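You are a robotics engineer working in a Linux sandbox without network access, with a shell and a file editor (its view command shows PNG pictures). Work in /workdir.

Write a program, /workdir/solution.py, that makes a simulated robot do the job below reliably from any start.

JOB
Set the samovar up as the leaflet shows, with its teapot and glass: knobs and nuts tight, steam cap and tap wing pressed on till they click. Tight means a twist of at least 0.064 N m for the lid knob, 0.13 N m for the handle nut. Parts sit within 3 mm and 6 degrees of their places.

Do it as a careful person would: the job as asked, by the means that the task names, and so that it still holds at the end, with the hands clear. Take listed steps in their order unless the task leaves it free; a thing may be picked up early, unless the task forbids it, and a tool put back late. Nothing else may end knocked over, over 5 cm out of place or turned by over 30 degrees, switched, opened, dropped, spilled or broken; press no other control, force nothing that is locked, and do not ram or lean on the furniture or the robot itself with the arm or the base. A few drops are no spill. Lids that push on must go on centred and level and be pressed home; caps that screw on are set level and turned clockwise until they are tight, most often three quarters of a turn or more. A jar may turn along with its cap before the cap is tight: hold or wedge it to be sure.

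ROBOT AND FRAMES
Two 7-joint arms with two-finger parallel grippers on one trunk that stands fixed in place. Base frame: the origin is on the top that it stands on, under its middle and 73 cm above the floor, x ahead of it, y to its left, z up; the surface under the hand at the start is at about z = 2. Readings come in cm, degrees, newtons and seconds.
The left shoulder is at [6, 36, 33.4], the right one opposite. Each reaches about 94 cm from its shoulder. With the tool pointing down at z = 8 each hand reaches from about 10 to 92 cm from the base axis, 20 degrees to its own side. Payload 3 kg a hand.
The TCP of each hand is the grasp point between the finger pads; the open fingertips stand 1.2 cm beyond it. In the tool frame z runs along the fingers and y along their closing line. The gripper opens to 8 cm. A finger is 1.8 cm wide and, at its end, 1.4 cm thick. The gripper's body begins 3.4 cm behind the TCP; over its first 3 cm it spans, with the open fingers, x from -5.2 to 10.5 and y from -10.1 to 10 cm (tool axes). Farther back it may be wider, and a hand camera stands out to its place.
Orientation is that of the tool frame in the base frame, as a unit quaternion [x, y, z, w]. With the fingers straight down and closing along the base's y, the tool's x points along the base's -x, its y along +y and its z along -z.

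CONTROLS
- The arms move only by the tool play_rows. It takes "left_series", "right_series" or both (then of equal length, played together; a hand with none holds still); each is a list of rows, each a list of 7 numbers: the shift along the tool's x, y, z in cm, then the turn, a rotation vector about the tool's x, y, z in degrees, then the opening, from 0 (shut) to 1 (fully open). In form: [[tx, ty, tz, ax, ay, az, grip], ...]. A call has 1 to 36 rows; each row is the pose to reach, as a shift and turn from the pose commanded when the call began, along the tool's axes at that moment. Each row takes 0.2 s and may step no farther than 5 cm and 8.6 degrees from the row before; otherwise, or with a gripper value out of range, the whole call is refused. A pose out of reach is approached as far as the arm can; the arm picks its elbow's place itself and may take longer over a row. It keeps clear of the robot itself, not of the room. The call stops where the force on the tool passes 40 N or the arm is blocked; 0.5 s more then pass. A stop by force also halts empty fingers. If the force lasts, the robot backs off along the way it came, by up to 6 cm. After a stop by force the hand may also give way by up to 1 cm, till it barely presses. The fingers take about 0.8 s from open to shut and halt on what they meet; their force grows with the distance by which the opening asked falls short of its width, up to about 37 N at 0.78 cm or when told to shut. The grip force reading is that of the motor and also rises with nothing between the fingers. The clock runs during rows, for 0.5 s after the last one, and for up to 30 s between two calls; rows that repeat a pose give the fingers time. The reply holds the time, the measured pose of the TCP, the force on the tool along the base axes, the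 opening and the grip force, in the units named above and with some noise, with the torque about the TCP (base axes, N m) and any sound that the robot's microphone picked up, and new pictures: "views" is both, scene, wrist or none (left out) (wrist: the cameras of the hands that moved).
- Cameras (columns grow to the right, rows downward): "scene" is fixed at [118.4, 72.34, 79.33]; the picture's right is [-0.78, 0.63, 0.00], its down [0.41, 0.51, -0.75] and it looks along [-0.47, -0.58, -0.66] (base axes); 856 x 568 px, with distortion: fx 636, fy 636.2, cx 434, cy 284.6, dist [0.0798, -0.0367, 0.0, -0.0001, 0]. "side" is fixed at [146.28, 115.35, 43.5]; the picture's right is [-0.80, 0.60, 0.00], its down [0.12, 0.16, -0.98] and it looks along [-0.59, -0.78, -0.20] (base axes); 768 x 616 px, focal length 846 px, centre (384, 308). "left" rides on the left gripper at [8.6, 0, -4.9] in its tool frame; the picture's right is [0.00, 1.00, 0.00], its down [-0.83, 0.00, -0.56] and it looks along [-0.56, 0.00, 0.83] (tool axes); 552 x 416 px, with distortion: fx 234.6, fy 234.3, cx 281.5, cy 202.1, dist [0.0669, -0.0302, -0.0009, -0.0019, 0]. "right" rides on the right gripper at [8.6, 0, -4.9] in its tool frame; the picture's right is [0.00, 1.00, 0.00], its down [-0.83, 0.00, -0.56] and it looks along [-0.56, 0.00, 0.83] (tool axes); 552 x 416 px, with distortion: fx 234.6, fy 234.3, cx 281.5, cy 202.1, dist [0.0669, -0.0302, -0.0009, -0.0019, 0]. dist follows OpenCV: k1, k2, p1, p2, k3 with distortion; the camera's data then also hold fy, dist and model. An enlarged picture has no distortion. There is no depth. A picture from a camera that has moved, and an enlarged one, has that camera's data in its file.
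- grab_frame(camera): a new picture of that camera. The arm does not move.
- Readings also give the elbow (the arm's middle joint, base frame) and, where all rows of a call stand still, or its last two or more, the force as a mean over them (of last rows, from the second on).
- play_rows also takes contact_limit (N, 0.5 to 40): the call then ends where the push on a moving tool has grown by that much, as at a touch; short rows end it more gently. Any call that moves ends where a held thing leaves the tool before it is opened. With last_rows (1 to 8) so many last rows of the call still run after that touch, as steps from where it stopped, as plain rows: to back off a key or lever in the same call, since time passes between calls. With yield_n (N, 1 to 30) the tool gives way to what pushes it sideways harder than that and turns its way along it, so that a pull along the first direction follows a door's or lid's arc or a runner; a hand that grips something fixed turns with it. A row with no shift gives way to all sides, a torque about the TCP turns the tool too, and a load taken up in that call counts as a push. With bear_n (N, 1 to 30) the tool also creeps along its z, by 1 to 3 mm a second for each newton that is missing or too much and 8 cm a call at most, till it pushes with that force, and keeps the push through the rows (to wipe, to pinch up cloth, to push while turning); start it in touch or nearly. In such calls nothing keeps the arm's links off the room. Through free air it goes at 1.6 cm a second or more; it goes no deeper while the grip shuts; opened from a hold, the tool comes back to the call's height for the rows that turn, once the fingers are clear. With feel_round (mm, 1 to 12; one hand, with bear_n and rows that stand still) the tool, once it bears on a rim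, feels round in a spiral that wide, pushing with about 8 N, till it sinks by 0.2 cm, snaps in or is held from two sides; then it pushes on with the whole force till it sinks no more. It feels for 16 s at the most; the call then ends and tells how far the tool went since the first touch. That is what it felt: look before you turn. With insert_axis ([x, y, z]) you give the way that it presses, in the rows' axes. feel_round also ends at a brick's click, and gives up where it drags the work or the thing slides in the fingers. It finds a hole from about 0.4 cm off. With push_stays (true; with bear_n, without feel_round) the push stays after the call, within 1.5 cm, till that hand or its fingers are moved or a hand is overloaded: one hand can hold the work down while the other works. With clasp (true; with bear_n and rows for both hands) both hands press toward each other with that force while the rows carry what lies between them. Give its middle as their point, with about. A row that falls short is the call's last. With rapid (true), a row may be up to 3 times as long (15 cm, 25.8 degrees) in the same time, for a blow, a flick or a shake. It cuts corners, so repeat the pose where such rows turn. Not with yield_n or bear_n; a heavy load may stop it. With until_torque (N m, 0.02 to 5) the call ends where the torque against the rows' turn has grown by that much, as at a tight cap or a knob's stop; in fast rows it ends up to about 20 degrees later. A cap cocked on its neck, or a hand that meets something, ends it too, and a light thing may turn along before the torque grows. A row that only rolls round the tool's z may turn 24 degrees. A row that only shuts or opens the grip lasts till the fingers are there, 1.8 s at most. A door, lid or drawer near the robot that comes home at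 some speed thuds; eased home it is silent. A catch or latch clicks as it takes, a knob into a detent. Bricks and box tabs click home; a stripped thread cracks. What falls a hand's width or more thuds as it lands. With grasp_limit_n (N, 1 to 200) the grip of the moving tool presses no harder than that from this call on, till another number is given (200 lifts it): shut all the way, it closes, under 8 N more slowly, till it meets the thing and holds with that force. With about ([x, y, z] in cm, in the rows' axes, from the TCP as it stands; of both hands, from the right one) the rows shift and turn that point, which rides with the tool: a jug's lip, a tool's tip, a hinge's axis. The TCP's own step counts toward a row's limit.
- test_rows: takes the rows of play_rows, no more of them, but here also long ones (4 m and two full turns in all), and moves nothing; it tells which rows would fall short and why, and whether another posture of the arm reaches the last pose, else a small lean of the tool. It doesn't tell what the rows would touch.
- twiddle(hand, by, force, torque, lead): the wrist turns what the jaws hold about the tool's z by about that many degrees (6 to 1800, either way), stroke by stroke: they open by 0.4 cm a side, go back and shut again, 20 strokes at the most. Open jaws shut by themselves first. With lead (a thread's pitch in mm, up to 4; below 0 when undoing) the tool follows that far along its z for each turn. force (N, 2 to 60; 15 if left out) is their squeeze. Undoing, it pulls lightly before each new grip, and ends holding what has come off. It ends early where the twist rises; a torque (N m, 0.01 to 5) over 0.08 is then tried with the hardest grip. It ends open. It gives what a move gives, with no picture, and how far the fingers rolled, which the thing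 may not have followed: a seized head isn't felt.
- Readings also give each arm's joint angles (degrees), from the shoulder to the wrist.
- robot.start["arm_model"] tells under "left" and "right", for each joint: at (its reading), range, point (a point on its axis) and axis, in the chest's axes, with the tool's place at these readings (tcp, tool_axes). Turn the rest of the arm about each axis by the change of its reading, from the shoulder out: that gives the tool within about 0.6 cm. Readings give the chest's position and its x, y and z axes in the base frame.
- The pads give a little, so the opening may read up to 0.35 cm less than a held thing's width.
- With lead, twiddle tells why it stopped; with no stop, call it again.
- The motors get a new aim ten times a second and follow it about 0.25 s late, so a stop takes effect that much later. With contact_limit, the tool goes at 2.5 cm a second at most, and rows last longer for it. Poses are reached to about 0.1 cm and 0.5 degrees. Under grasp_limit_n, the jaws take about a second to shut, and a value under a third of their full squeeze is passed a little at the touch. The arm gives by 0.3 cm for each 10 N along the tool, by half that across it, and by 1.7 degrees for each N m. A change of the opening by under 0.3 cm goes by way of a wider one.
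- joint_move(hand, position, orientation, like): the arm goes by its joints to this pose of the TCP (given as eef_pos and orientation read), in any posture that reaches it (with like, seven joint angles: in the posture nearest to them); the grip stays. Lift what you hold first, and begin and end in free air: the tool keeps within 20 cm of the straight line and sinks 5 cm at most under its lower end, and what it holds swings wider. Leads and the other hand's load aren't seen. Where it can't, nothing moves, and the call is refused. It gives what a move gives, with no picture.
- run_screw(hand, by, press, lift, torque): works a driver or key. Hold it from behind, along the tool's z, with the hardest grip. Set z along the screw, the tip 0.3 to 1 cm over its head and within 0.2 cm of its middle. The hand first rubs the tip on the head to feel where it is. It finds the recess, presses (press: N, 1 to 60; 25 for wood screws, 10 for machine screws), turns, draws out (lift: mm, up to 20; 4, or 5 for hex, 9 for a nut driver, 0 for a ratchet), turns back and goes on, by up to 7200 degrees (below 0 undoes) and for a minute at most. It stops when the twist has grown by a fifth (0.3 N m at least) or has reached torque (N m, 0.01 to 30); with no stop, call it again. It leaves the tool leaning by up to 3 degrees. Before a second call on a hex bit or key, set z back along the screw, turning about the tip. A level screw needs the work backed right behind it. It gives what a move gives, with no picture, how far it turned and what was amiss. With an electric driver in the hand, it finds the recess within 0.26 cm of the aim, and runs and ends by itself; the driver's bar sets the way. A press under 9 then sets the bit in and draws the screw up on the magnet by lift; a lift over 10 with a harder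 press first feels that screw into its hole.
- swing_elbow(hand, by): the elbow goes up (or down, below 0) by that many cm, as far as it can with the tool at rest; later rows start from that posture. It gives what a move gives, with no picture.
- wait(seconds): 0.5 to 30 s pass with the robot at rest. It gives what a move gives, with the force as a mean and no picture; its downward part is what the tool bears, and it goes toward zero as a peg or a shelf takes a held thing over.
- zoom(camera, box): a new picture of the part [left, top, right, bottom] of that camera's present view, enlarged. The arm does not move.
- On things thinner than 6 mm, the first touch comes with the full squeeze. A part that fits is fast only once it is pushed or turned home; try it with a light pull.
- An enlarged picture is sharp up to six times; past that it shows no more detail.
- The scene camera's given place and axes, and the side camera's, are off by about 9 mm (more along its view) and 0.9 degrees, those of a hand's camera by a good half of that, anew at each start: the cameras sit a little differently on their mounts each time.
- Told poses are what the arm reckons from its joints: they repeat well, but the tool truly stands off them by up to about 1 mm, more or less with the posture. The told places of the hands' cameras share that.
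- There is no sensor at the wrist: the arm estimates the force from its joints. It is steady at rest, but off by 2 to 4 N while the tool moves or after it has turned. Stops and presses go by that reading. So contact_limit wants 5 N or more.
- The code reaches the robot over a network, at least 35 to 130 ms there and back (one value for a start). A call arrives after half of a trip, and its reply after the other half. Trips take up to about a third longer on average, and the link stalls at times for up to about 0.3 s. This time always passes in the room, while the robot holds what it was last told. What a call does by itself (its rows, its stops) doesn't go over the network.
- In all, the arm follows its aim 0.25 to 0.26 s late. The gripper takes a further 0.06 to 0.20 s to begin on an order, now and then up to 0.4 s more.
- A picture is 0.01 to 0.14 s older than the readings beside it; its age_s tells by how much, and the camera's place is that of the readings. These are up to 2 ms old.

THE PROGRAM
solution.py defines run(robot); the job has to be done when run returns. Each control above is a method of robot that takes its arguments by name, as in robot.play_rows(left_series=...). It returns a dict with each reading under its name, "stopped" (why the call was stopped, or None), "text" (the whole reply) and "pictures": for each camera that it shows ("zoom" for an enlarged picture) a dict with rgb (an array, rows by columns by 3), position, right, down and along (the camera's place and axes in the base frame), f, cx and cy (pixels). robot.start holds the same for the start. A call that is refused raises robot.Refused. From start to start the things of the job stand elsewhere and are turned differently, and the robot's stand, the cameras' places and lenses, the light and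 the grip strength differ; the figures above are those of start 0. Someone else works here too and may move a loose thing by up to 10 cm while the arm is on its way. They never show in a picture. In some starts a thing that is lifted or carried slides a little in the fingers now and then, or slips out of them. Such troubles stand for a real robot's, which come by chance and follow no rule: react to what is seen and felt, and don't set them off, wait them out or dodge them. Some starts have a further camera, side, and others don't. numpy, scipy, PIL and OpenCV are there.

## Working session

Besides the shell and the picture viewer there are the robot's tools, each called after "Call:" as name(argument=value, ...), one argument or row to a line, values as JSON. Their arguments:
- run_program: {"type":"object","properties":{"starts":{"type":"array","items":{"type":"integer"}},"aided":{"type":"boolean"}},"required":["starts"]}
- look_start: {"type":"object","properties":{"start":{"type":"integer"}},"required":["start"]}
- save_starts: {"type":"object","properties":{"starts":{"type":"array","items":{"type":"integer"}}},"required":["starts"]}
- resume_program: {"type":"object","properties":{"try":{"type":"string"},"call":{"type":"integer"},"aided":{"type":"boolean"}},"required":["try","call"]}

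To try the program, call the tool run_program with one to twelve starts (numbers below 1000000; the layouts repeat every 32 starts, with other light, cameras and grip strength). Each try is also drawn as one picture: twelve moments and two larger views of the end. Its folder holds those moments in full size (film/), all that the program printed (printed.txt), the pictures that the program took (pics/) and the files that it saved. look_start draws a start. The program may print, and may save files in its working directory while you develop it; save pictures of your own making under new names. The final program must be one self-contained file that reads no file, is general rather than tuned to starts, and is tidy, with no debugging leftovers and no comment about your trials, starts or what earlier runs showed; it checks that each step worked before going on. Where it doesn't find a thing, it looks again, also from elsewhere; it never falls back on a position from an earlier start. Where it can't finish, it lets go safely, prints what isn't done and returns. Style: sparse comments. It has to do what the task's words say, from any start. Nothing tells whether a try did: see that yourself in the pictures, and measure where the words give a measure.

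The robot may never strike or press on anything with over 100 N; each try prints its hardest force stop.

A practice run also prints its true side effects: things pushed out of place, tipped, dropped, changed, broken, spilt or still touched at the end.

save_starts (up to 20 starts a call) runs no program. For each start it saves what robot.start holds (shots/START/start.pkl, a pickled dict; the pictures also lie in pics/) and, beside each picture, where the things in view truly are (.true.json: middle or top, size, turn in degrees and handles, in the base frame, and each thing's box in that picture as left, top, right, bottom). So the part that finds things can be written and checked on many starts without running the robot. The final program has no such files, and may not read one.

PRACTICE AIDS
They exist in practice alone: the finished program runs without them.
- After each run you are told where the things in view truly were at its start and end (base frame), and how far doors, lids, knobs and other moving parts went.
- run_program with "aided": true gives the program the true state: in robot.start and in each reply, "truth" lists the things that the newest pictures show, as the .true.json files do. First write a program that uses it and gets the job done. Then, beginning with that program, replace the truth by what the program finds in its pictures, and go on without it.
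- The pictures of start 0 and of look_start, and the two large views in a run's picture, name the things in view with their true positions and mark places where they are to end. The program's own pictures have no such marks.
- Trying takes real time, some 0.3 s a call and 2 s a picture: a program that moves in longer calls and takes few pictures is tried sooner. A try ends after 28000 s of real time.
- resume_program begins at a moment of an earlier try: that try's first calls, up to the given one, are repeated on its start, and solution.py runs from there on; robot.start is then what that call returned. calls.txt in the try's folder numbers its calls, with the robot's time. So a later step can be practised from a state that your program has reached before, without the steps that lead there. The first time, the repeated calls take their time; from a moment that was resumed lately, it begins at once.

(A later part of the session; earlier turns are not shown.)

Call:
run_program(
  starts=[11265,6151,13334,14345,15373,16402],
  aided=true,
)

```text
start 11265: the program ran to its end; ended at 1347 s after 558 calls; force stops 0; side effects: none; picture: runs/041_start11265/film.png
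truly, at the start (base frame, cm): samovar body middle [67.0, -4.7, 10.4], turned 90.0 degrees; fire tube middle [70.9, -47.2, 9.5], turned -76.0 degrees; samovar lid middle [59.3, -25.0, 4.2], turned -4.0 degrees; handle grip middle [82.2, -44.1, 4.8], turned 171.0 degrees; handle grip middle [84.9, -2.8, 4.0], turned 15.0 degrees; samovar crown middle [57.0, 14.8, 4.5], turned -126.0 degrees; tap spindle middle [78.4, 16.9, 4.9], turned -15.0 degrees; small teapot middle [54.0, 26.7, 6.3], turned 166.0 degrees; tea strainer middle [65.4, 22.4, 5.0], turned -89.0 degrees; small teapot lid middle [77.3, 44.2, 3.6], turned -89.0 degrees; glass holder middle [82.3, 27.8, 4.6], turned -96.0 degrees; waisted tea glass middle [73.6, 24.6, 6.4], turned -75.0 degrees; lid knob middle [77.9, -19.8, 3.2], turned -39.0 degrees; handle nut middle [80.9, -50.1, 2.9], turned -69.0 degrees; lid knob middle [50.4, -3.6, 3.2], turned -132.0 degrees; handle nut middle [60.4, -43.1, 3.7], turned -120.0 degrees
truly, at the end (base frame, cm): samovar body middle [67.0, -4.7, 10.4], turned 90.0 degrees; fire tube middle [62.0, -4.7, 15.3], turned -76.0 degrees; samovar lid middle [62.0, -4.7, 19.2], turned 92.0 degrees; handle grip middle [62.0, -14.9, 15.8], turned 121.0 degrees; handle grip middle [84.9, -2.8, 4.0], turned 15.0 degrees; samovar crown middle [57.0, 14.8, 4.5], turned -126.0 degrees; tap spindle middle [78.4, 16.9, 4.9], turned -15.0 degrees; small teapot middle [47.1, -39.7, 5.5], turned -150.0 degrees; tea strainer middle [65.4, 22.4, 5.0], turned -89.0 degrees; small teapot lid middle [77.3, 44.2, 3.6], turned -89.0 degrees; glass holder middle [82.3, 27.8, 4.6], turned -96.0 degrees; waisted tea glass middle [50.0, 28.4, 5.6], turned 105.0 degrees; lid knob middle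 [62.2, -9.3, 20.2], turned -55.0 degrees; handle nut middle [80.9, -50.1, 2.9], turned -69.0 degrees; lid knob middle [61.9, -0.2, 20.2], turned -79.0 degrees; handle nut middle [60.4, -43.1, 3.7], turned -120.0 degrees
Stopped: debug limit. Not done: grip, nut, nut, spindle, wing, crown, teapot, strainer, potlid, holder, glass.

start 6151: the program crashed; ended at 1651 s after 847 calls; force stops 1, the hardest at 40 N; side effects: samovar crown is still touched; picture: runs/041_start6151/film.png
truly, at the start (base frame, cm): samovar body middle [56.6, 2.5, 10.4], turned -85.0 degrees; fire tube middle [66.8, -33.3, 10.3], turned 37.0 degrees; samovar lid middle [52.7, -18.2, 3.9], turned 4.0 degrees; handle grip middle [74.3, -12.1, 4.0], turned -7.0 degrees; handle grip middle [83.9, -44.9, 4.0], turned 141.0 degrees; samovar crown middle [52.6, 24.2, 4.5], turned -49.0 degrees; tap spindle middle [79.9, 43.2, 4.1], turned 56.0 degrees; small teapot middle [55.8, 35.8, 6.3], turned -21.0 degrees; tea strainer middle [68.3, 46.7, 4.2], turned 10.0 degrees; small teapot lid middle [77.0, 15.2, 3.6], turned -11.0 degrees; glass holder middle [85.4, 8.8, 3.8], turned -92.0 degrees; waisted tea glass middle [71.9, 31.3, 6.4], turned -72.0 degrees; lid knob middle [57.8, -32.6, 4.0], turned 51.0 degrees; handle nut middle [74.7, -46.5, 2.9], turned -75.0 degrees; lid knob middle [75.4, -18.7, 4.0], turned 45.0 degrees; handle nut middle [87.5, -37.6, 2.9], turned 102.0 degrees
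truly, at the end (base frame, cm): samovar body middle [56.5, 2.8, 10.4], turned -84.0 degrees; fire tube middle [61.5, 3.3, 15.3], turned 33.0 degrees; samovar lid middle [61.4, 3.4, 19.2], turned -84.0 degrees; handle grip middle [60.4, 13.5, 15.8], turned -30.0 degrees; handle grip middle [62.5, -6.7, 15.8], turned -102.0 degrees; samovar crown middle [61.6, 3.3, 23.3], turned -47.0 degrees; tap spindle middle [51.5, 2.2, 11.8], turned 96.0 degrees; small teapot middle [55.8, 35.8, 6.3], turned -21.0 degrees; tea strainer middle [68.3, 46.7, 4.2], turned 10.0 degrees; small teapot lid middle [77.0, 15.2, 3.6], turned -11.0 degrees; glass holder middle [85.4, 8.8, 3.8], turned -92.0 degrees; waisted tea glass middle [71.9, 31.3, 6.4], turned -72.0 degrees; lid knob middle [60.9, 8.0, 20.2], turned 160.0 degrees; handle nut middle [60.4, 13.5, 18.7], turned -115.0 degrees; lid knob middle [61.9, -1.1, 20.2], turned 53.0 degrees; handle nut middle [62.6, -6.8, 18.7], turned -157.0 degrees
the nut is not where it was; looking again
watchdog

start 13334: the program ran to its end; ended at 1474 s after 789 calls; force stops 0; side effects: none; picture: runs/041_start13334/film.png
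truly, at the start (base frame, cm): samovar body middle [68.4, 6.4, 10.4], turned 84.0 degrees; fire tube middle [68.4, -33.1, 10.3], turned 105.0 degrees; samovar lid middle [52.4, -21.9, 4.1], turned -80.0 degrees; handle grip middle [65.2, -10.2, 4.0], turned -45.0 degrees; handle grip middle [59.2, -9.1, 4.0], turned 145.0 degrees; samovar crown middle [53.1, 29.6, 4.4], turned -74.0 degrees; tap spindle middle [85.9, 5.3, 4.1], turned -104.0 degrees; small teapot middle [62.5, 39.1, 6.3], turned 178.0 degrees; tea strainer middle [67.4, 23.9, 5.0], turned -2.0 degrees; small teapot lid middle [74.8, 33.9, 4.4], turned -92.0 degrees; glass holder middle [69.2, 56.2, 3.8], turned 23.0 degrees; waisted tea glass middle [85.1, 41.5, 6.4], turned -178.0 degrees; lid knob middle [87.6, -14.1, 2.9], turned -86.0 degrees; handle nut middle [61.8, -32.3, 3.7], turned -107.0 degrees; lid knob middle [75.5, -37.2, 3.2], turned 175.0 degrees; handle nut middle [72.8, -10.0, 2.9], turned 178.0 degrees
truly, at the end (base frame, cm): samovar body middle [67.5, 6.7, 10.4], turned 86.0 degrees; fire tube middle [62.6, 7.1, 15.3], turned 111.0 degrees; samovar lid middle [62.6, 7.2, 19.2], turned 86.0 degrees; handle grip middle [61.8, -3.1, 15.8], turned -31.0 degrees; handle grip middle [63.3, 17.2, 15.8], turned -93.0 degrees; samovar crown middle [62.6, 7.2, 23.3], turned -78.0 degrees; tap spindle middle [72.5, 6.3, 11.8], turned 161.0 degrees; small teapot middle [62.7, 7.1, 28.1], turned 85.0 degrees; tea strainer middle [62.6, 7.2, 29.8], turned 3.0 degrees; small teapot lid middle [62.6, 7.1, 32.9], turned -96.0 degrees; glass holder middle [77.0, 12.8, 4.4], turned 84.0 degrees; waisted tea glass middle [77.0, 11.7, 6.7], turned 68.0 degrees; lid knob middle [63.0, 11.8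, 20.2], turned 112.0 degrees; handle nut middle [61.8, -3.1, 18.7], turned -103.0 degrees; lid knob middle [62.3, 2.6, 20.2], turned -175.0 degrees; handle nut middle [63.3, 17.2, 18.7], turned -150.0 degrees
The samovar is set up.

start 14345: the program ran to its end; ended at 910 s after 627 calls; force stops 0; side effects: none; picture: runs/041_start14345/film.png
truly, at the start (base frame, cm): samovar body middle [68.3, 8.6, 10.4], turned -180.0 degrees; fire tube middle [72.5, -44.1, 3.9], turned 180.0 degrees; samovar lid middle [52.9, -24.0, 4.1], turned 103.0 degrees; handle grip middle [84.7, -14.7, 4.8], turned -180.0 degrees; handle grip middle [77.1, -7.9, 4.0], turned 19.0 degrees; samovar crown middle [49.0, 5.7, 3.9], turned 131.0 degrees; tap spindle middle [48.0, 35.9, 4.1], turned 37.0 degrees; small teapot middle [61.1, 39.3, 6.3], turned 180.0 degrees; tea strainer middle [50.4, 18.5, 4.2], turned 37.0 degrees; small teapot lid middle [75.9, 36.8, 4.4], turned 167.0 degrees; glass holder middle [85.5, 29.5, 4.6], turned 64.0 degrees; waisted tea glass middle [85.5, 47.4, 5.6], turned 71.0 degrees; lid knob middle [77.6, -29.3, 4.0], turned -10.0 degrees; handle nut middle [69.6, -17.1, 3.7], turned 49.0 degrees; lid knob middle [63.5, -8.9, 3.2], turned -23.0 degrees; handle nut middle [49.3, -11.8, 2.9], turned 108.0 degrees
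truly, at the end (base frame, cm): samovar body middle [68.3, 8.6, 10.4], turned -180.0 degrees; fire tube middle [72.5, -44.1, 3.9], turned 180.0 degrees; samovar lid middle [52.9, -24.0, 4.1], turned 103.0 degrees; handle grip middle [84.7, -14.7, 4.8], turned -180.0 degrees; handle grip middle [77.1, -7.9, 4.0], turned 19.0 degrees; samovar crown middle [49.0, 5.7, 3.9], turned 131.0 degrees; tap spindle middle [48.0, 35.9, 4.1], turned 37.0 degrees; small teapot middle [61.1, 39.3, 6.3], turned 180.0 degrees; tea strainer middle [50.4, 18.5, 4.2], turned 37.0 degrees; small teapot lid middle [75.9, 36.8, 4.4], turned 167.0 degrees; glass holder middle [85.5, 29.5, 4.6], turned 64.0 degrees; waisted tea glass middle [85.5, 47.4, 5.6], turned 71.0 degrees; lid knob middle [77.6, -29.3, 4.0], turned -10.0 degrees; handle nut middle [69.6, -17.1, 3.7], turned 49.0 degrees; lid knob middle [63.5, -8.9, 3.2], turned -23.0 degrees; handle nut middle [49.3, -11.8, 2.9], turned 108.0 degrees
the tube is not where it was; looking again
no hand can get the tube to its place; looking again
no hand can get the tube to its place; looking again
no hand can get the tube to its place; looking again
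no hand can get the tube to its place; looking again
no hand can get the tube to its place; looking again
no hand can get the tube to its place; looking again
no hand can get the tube to its place; looking again
no hand can get the tube to its place; looking again
no hand can get the tube to its place; looking again
no hand can get the tube to its place; looking again
the tube was not found; looking again
the tube was not found; looking again
the tube was not found; looking again
the tube was not found; looking again
the tube was not found; looking again
Stopped: debug limit. Not done: tube, lid, cap, knob, knob, grip, grip, nut, nut, spindle, wing, crown, teapot, strainer, potlid, holder, glass.

start 15373: the program ran to its end; ended at 1204 s after 643 calls; force stops 0; side effects: none; picture: runs/041_start15373/film.png
truly, at the start (base frame, cm): samovar body middle [64.0, 0.2, 10.4], turned 92.0 degrees; fire tube middle [76.6, -20.8, 10.3], turned 73.0 degrees; samovar lid middle [60.8, -27.9, 4.2], turned 90.0 degrees; handle grip middle [49.1, -14.5, 4.0], turned 134.0 degrees; handle grip middle [64.2, -37.3, 4.8], turned -13.0 degrees; samovar crown middle [57.7, 23.5, 4.7], turned -90.0 degrees; tap spindle middle [48.3, 18.0, 4.1], turned 42.0 degrees; small teapot middle [59.9, 32.8, 6.3], turned 10.0 degrees; tea strainer middle [84.6, 29.0, 5.0], turned 42.0 degrees; small teapot lid middle [73.8, 43.3, 3.6], turned -135.0 degrees; glass holder middle [85.3, 38.5, 4.6], turned -37.0 degrees; waisted tea glass middle [83.0, 6.0, 5.6], turned 14.0 degrees; lid knob middle [73.3, -44.8, 3.2], turned 36.0 degrees; handle nut middle [68.0, -14.4, 2.9], turned 63.0 degrees; lid knob middle [77.3, -33.1, 4.0], turned 145.0 degrees; handle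 nut middle [62.1, -16.9, 2.9], turned 48.0 degrees
truly, at the end (base frame, cm): samovar body middle [63.9, 0.2, 10.4], turned 92.0 degrees; fire tube middle [58.9, 0.0, 15.3], turned 75.0 degrees; samovar lid middle [59.0, 0.0, 19.2], turned 93.0 degrees; handle grip middle [58.6, 10.2, 15.8], turned 174.0 degrees; handle grip middle [59.3, -10.1, 15.8], turned -11.0 degrees; samovar crown middle [58.9, 0.0, 23.3], turned -88.0 degrees; tap spindle middle [68.9, 0.3, 11.8], turned 44.0 degrees; small teapot middle [58.9, -0.2, 28.1], turned 92.0 degrees; tea strainer middle [59.0, -0.1, 29.8], turned 24.0 degrees; small teapot lid middle [59.0, 0.0, 32.9], turned -143.0 degrees; glass holder middle [72.8, 7.4, 4.4], turned 91.0 degrees; waisted tea glass middle [72.8, 6.3, 6.7], turned -42.0 degrees; lid knob middle [58.7, 4.6, 20.2], turned 38.0 degrees; handle nut middle [58.6, 10.2, 18.7], turned -35.0 degrees; lid knob middle [59.3, -4.6, 20.2], turned 130.0 degrees; handle nut middle [59.3, -10.2, 18.7], turned -34.0 degrees
the glass slipped out of the fingers; looking again
The samovar is set up.

start 16402: the program ran to its end; ended at 1703 s after 824 calls; force stops 0; side effects: none; picture: runs/041_start16402/film.png
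truly, at the start (base frame, cm): samovar body middle [64.8, 4.2, 10.4], turned 80.0 degrees; fire tube middle [65.6, -33.8, 10.3], turned 88.0 degrees; samovar lid middle [61.1, -21.6, 4.2], turned 89.0 degrees; handle grip middle [70.0, -11.6, 4.0], turned -92.0 degrees; handle grip middle [47.5, -20.2, 4.0], turned 6.0 degrees; samovar crown middle [61.7, 27.3, 4.7], turned 1.0 degrees; tap spindle middle [85.7, 17.8, 4.1], turned 71.0 degrees; small teapot middle [58.6, 40.7, 6.3], turned -1.0 degrees; tea strainer middle [48.5, 23.4, 4.2], turned 73.0 degrees; small teapot lid middle [71.0, 47.8, 3.6], turned -106.0 degrees; glass holder middle [83.7, 31.6, 4.6], turned 67.0 degrees; waisted tea glass middle [74.3, 21.6, 5.6], turned -95.0 degrees; lid knob middle [73.7, -33.4, 4.0], turned -39.0 degrees; handle nut middle [83.3, 10.7, 2.9], turned 88.0 degrees; lid knob middle [59.5, -30.3, 4.0], turned 127.0 degrees; handle nut middle [88.3, 9.1, 2.9], turned 156.0 degrees
truly, at the end (base frame, cm): samovar body middle [64.8, 4.2, 10.4], turned 80.0 degrees; fire tube middle [59.9, 5.1, 15.3], turned 89.0 degrees; samovar lid middle [59.9, 5.0, 19.2], turned 81.0 degrees; handle grip middle [61.6, 15.1, 15.8], turned 107.0 degrees; handle grip middle [58.2, -4.9, 15.8], turned -23.0 degrees; samovar crown middle [60.0, 5.1, 23.3], turned 1.0 degrees; tap spindle middle [69.7, 3.3, 11.8], turned -139.0 degrees; small teapot middle [59.9, 5.0, 28.1], turned 81.0 degrees; tea strainer middle [60.0, 5.1, 29.8], turned 73.0 degrees; small teapot lid middle [60.0, 5.1, 32.9], turned -126.0 degrees; glass holder middle [74.8, 9.4, 4.4], turned 79.0 degrees; waisted tea glass middle [74.7, 8.3, 6.7], turned -75.0 degrees; lid knob middle [60.6, 9.6, 20.2], turned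 -82.0 degrees; handle nut middle [58.1, -5.0, 18.7], turned 32.0 degrees; lid knob middle [59.3, 0.5, 20.2], turned 139.0 degrees; handle nut middle [61.6, 15.1, 18.7], turned -163.0 degrees
the knob is not where it was; looking again
the wing slipped out of the fingers; looking again
the wing is not where it was; looking again
the wing is not where it was; looking again
the wing is not where it was; looking again
The samovar is set up.
```

```bash
cd /workdir; W=200 dev/lg 14345 | head -16;  W=150 dev/lg 11265 6 | grep -E "PLAN|KNOCK|PRINT|SCENE|replan|fault" | head -30; W=900 dev/lg 11265 | grep SCENE | head -2
```

```text
73|58 SCENE peg mat 0 (69,-24), cup mat 0 (69,34), body 63 (68,4), teapot 88 (61,39), lid 87 (53,-24) t8, tube 70 (41,56) t8, potlid 109 (76,37), glass 96 (86,47), holder 89 (85,29), crown 84 (49,6), 
74|89 ==== STEP 0 tube
74|89 PLAN tube seat left cost 0.97 pitch -6 w 3.80 yaw -149 -150 cpu 38
81|99 measure tube [0.04 -0.20 -0.06 -2.86 -1.14 0] at [41.03 56.74 2.18] tilt 5.41 sup [0.31 0.05] [0, 0, 0] v40,41
81|99 PRINT the tube is not where it was; looking again
94|123 SCENE tube 60 (28,42) t21 LACKS [] cpu 41.70
94|123 PRINT no hand can get the tube to its place; looking again
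151|204 SCENE peg mat 0 (69,-24), cup mat 0 (70,34) LACKS [] cpu 91.64
151|204 PRINT no hand can get the tube to its place; looking again
207|288 SCENE peg mat 0 (69,-24), cup mat 0 (70,34), body 78 (68,4) LACKS [] cpu 137.42
207|288 PRINT no hand can get the tube to its place; looking again
269|371 SCENE peg mat 0 (69,-24), cup mat 0 (70,34), body 75 (68,4) LACKS [] cpu 189.09
269|371 PRINT no hand can get the tube to its place; looking again
326|453 SCENE peg mat 0 (69,-24), cup mat 0 (70,34), body 79 (68,4) LACKS [] cpu 243.14
326|453 PRINT no hand can get the tube to its place; looking again
383|538 SCENE peg mat 0 (70,-24), cup mat 0 (69,34) LACKS [] cpu 296.40
312|568 PLAN teapot stage [47.00 -27.67 2.00] t0 left cost 0.90 pitch 0 w 5.20 yaw 5 0 cpu 76
313|584 KNOCK lid knob [0.30 -9.10 0] 24 0 at [62.2, -9.3, 20.2] right [42.00 -42.00 42.00] ['go', 'park', 'travel', 'reach', 'move']
313|584 KNOCK lid knob [-0.30 9.10 0] -24 0 at [61.9, -0.2, 20.2] right [42.00 -42.00 42.00] ['go', 'park', 'travel', 'reach', 'move']
314|585 KNOCK lid knob [0.30 -9.10 0] 24 0 at [62.2, -9.3, 20.2] right [42.00 -42.00 42.00] ['take', 'approach', 'go', 'park', 'travel']
314|585 KNOCK lid knob [-0.30 9.10 0] -24 0 at [61.9, -0.2, 20.2] right [42.00 -42.00 42.00] ['take', 'approach', 'go', 'park', 'travel']
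315|586 KNOCK lid knob [0.30 -9.10 0] 24 0 at [62.2, -9.3, 20.2] right [42.00 -42.00 42.00] ['go', 'park', 'travel', 'reach', 'move']
315|586 KNOCK lid knob [-0.30 9.10 0] -24 0 at [61.9, -0.2, 20.2] right [42.00 -42.00 42.00] ['go', 'park', 'travel', 'reach', 'move']
316|588 KNOCK lid knob [0.30 -9.10 0] 24 0 at [62.2, -9.3, 20.2] left [42.00 56.00 42.00] ['approach', 'go', 'travel', 'reach', 'move']
316|588 KNOCK lid knob [-0.30 9.10 0] -24 0 at [61.9, -0.2, 20.2] left [42.00 56.00 42.00] ['approach', 'go', 'travel', 'reach', 'move']
317|589 KNOCK lid knob [0.30 -9.10 0] 24 0 at [62.2, -9.3, 20.2] left [42.00 56.00 42.00] ['carry_out', 'take', 'approach', 'go', 'travel']
317|589 KNOCK lid knob [-0.30 9.10 0] -24 0 at [61.9, -0.2, 20.2] left [42.00 56.00 42.00] ['carry_out', 'take', 'approach', 'go', 'travel']
318|592 KNOCK lid knob [0.30 -9.10 0] 24 0 at [62.2, -9.3, 20.2] left [61.00 27.00 16.00] ['approach', 'go', 'travel', 'reach', 'move']
318|592 KNOCK lid knob [-0.30 9.10 0] -24 0 at [61.9, -0.2, 20.2] left [61.00 27.00 16.00] ['approach', 'go', 'travel', 'reach', 'move']
319|592 KNOCK lid knob [0.30 -9.10 0] 24 0 at [62.2, -9.3, 20.2] left [61.00 27.00 16.00] ['install', 'carry_out', 'take', 'approach', 'view']
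319|592 KNOCK lid knob [-0.30 9.10 0] -24 0 at [61.9, -0.2, 20.2] left [61.00 27.00 16.00] ['install', 'carry_out', 'take', 'approach', 'view']
320|594 KNOCK lid knob [0.30 -9.10 0] 24 0 at [62.2, -9.3, 20.2] left [54.00 27.00 14.00] ['approach', 'go', 'travel', 'reach', 'move']
320|594 KNOCK lid knob [-0.30 9.10 0] -24 0 at [61.9, -0.2, 20.2] left [54.00 27.00 14.00] ['approach', 'go', 'travel', 'reach', 'move']
321|594 KNOCK lid knob [0.30 -9.10 0] 24 0 at [62.2, -9.3, 20.2] left [54.00 27.00 14.00] ['install', 'carry_out', 'take', 'approach', 'view']
321|594 KNOCK lid knob [-0.30 9.10 0] -24 0 at [61.9, -0.2, 20.2] left [54.00 27.00 14.00] ['install', 'carry_out', 'take', 'approach', 'view']
322|596 KNOCK lid knob [0.30 -9.10 0] 24 0 at [62.2, -9.3, 20.2] left [54.00 27.00 14.00] ['carry_out', 'take', 'grip', 'reach', 'move']
322|596 KNOCK lid knob [-0.30 9.10 0] -24 0 at [61.9, -0.2, 20.2] left [54.00 27.00 14.00] ['carry_out', 'take', 'grip', 'reach', 'move']
323|599 KNOCK lid knob [0.30 -9.10 0] 24 0 at [62.2, -9.3, 20.2] left [54.00 27.00 10.00] ['install', 'carry_out', 'take', 'grip', 'move']
323|599 KNOCK lid knob [-0.30 9.10 0] -24 0 at [61.9, -0.2, 20.2] left [54.00 27.00 10.00] ['install', 'carry_out', 'take', 'grip', 'move']
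324|600 KNOCK lid knob [0.30 -9.10 0] 24 0 at [62.2, -9.3, 20.2] left [54.00 27.00 10.00] ['install', 'carry_out', 'take', 'grip', 'jaws']
324|600 KNOCK lid knob [-0.30 9.10 0] -24 0 at [61.9, -0.2, 20.2] left [54.00 27.00 10.00] ['install', 'carry_out', 'take', 'grip', 'jaws']
325|602 KNOCK lid knob [0.30 -9.10 0] 24 0 at [62.2, -9.3, 20.2] left [54.00 27.00 12.00] ['run', 'install', 'carry_out', 'lift', 'move']
325|602 KNOCK lid knob [-0.30 9.10 0] -24 0 at [61.9, -0.2, 20.2] left [54.00 27.00 12.00] ['run', 'install', 'carry_out', 'lift', 'move']
326|610 KNOCK lid knob [0.30 -9.10 0] 24 0 at [62.2, -9.3, 20.2] left [47.00 -28.00 13.00] ['set_down', 'go', 'travel', 'reach', 'move']
326|610 KNOCK lid knob [-0.30 9.10 0] -24 0 at [61.9, -0.2, 20.2] left [47.00 -28.00 13.00] ['set_down', 'go', 'travel', 'reach', 'move']
327|611 KNOCK lid knob [0.30 -9.10 0] 24 0 at [62.2, -9.3, 20.2] left [47.00 -28.00 13.00] ['install', 'carry_out', 'set_down', 'go', 'travel']
70|58 SCENE peg mat 0 (69,-34), cup mat 0 (69,26), body 56 (62,-5), tube 96 (71,-47), lid 93 (59,-25), teapot 75 (54,27), potlid 96 (77,44), strainer 88 (65,22), glass 88 (74,25), holder 80 (82,29), crown 77 (57,15) t16, grip 110 (82,-44), grip 104 (85,-3), nut 103 (81,-50), knob 98 (78,-20), nut 94 (60,-43), knob 91 (50,-4), cap 82 (86,-12), spindle 79 (78,17), wing 78 (81,10) LACKS [] cpu 32.59
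```

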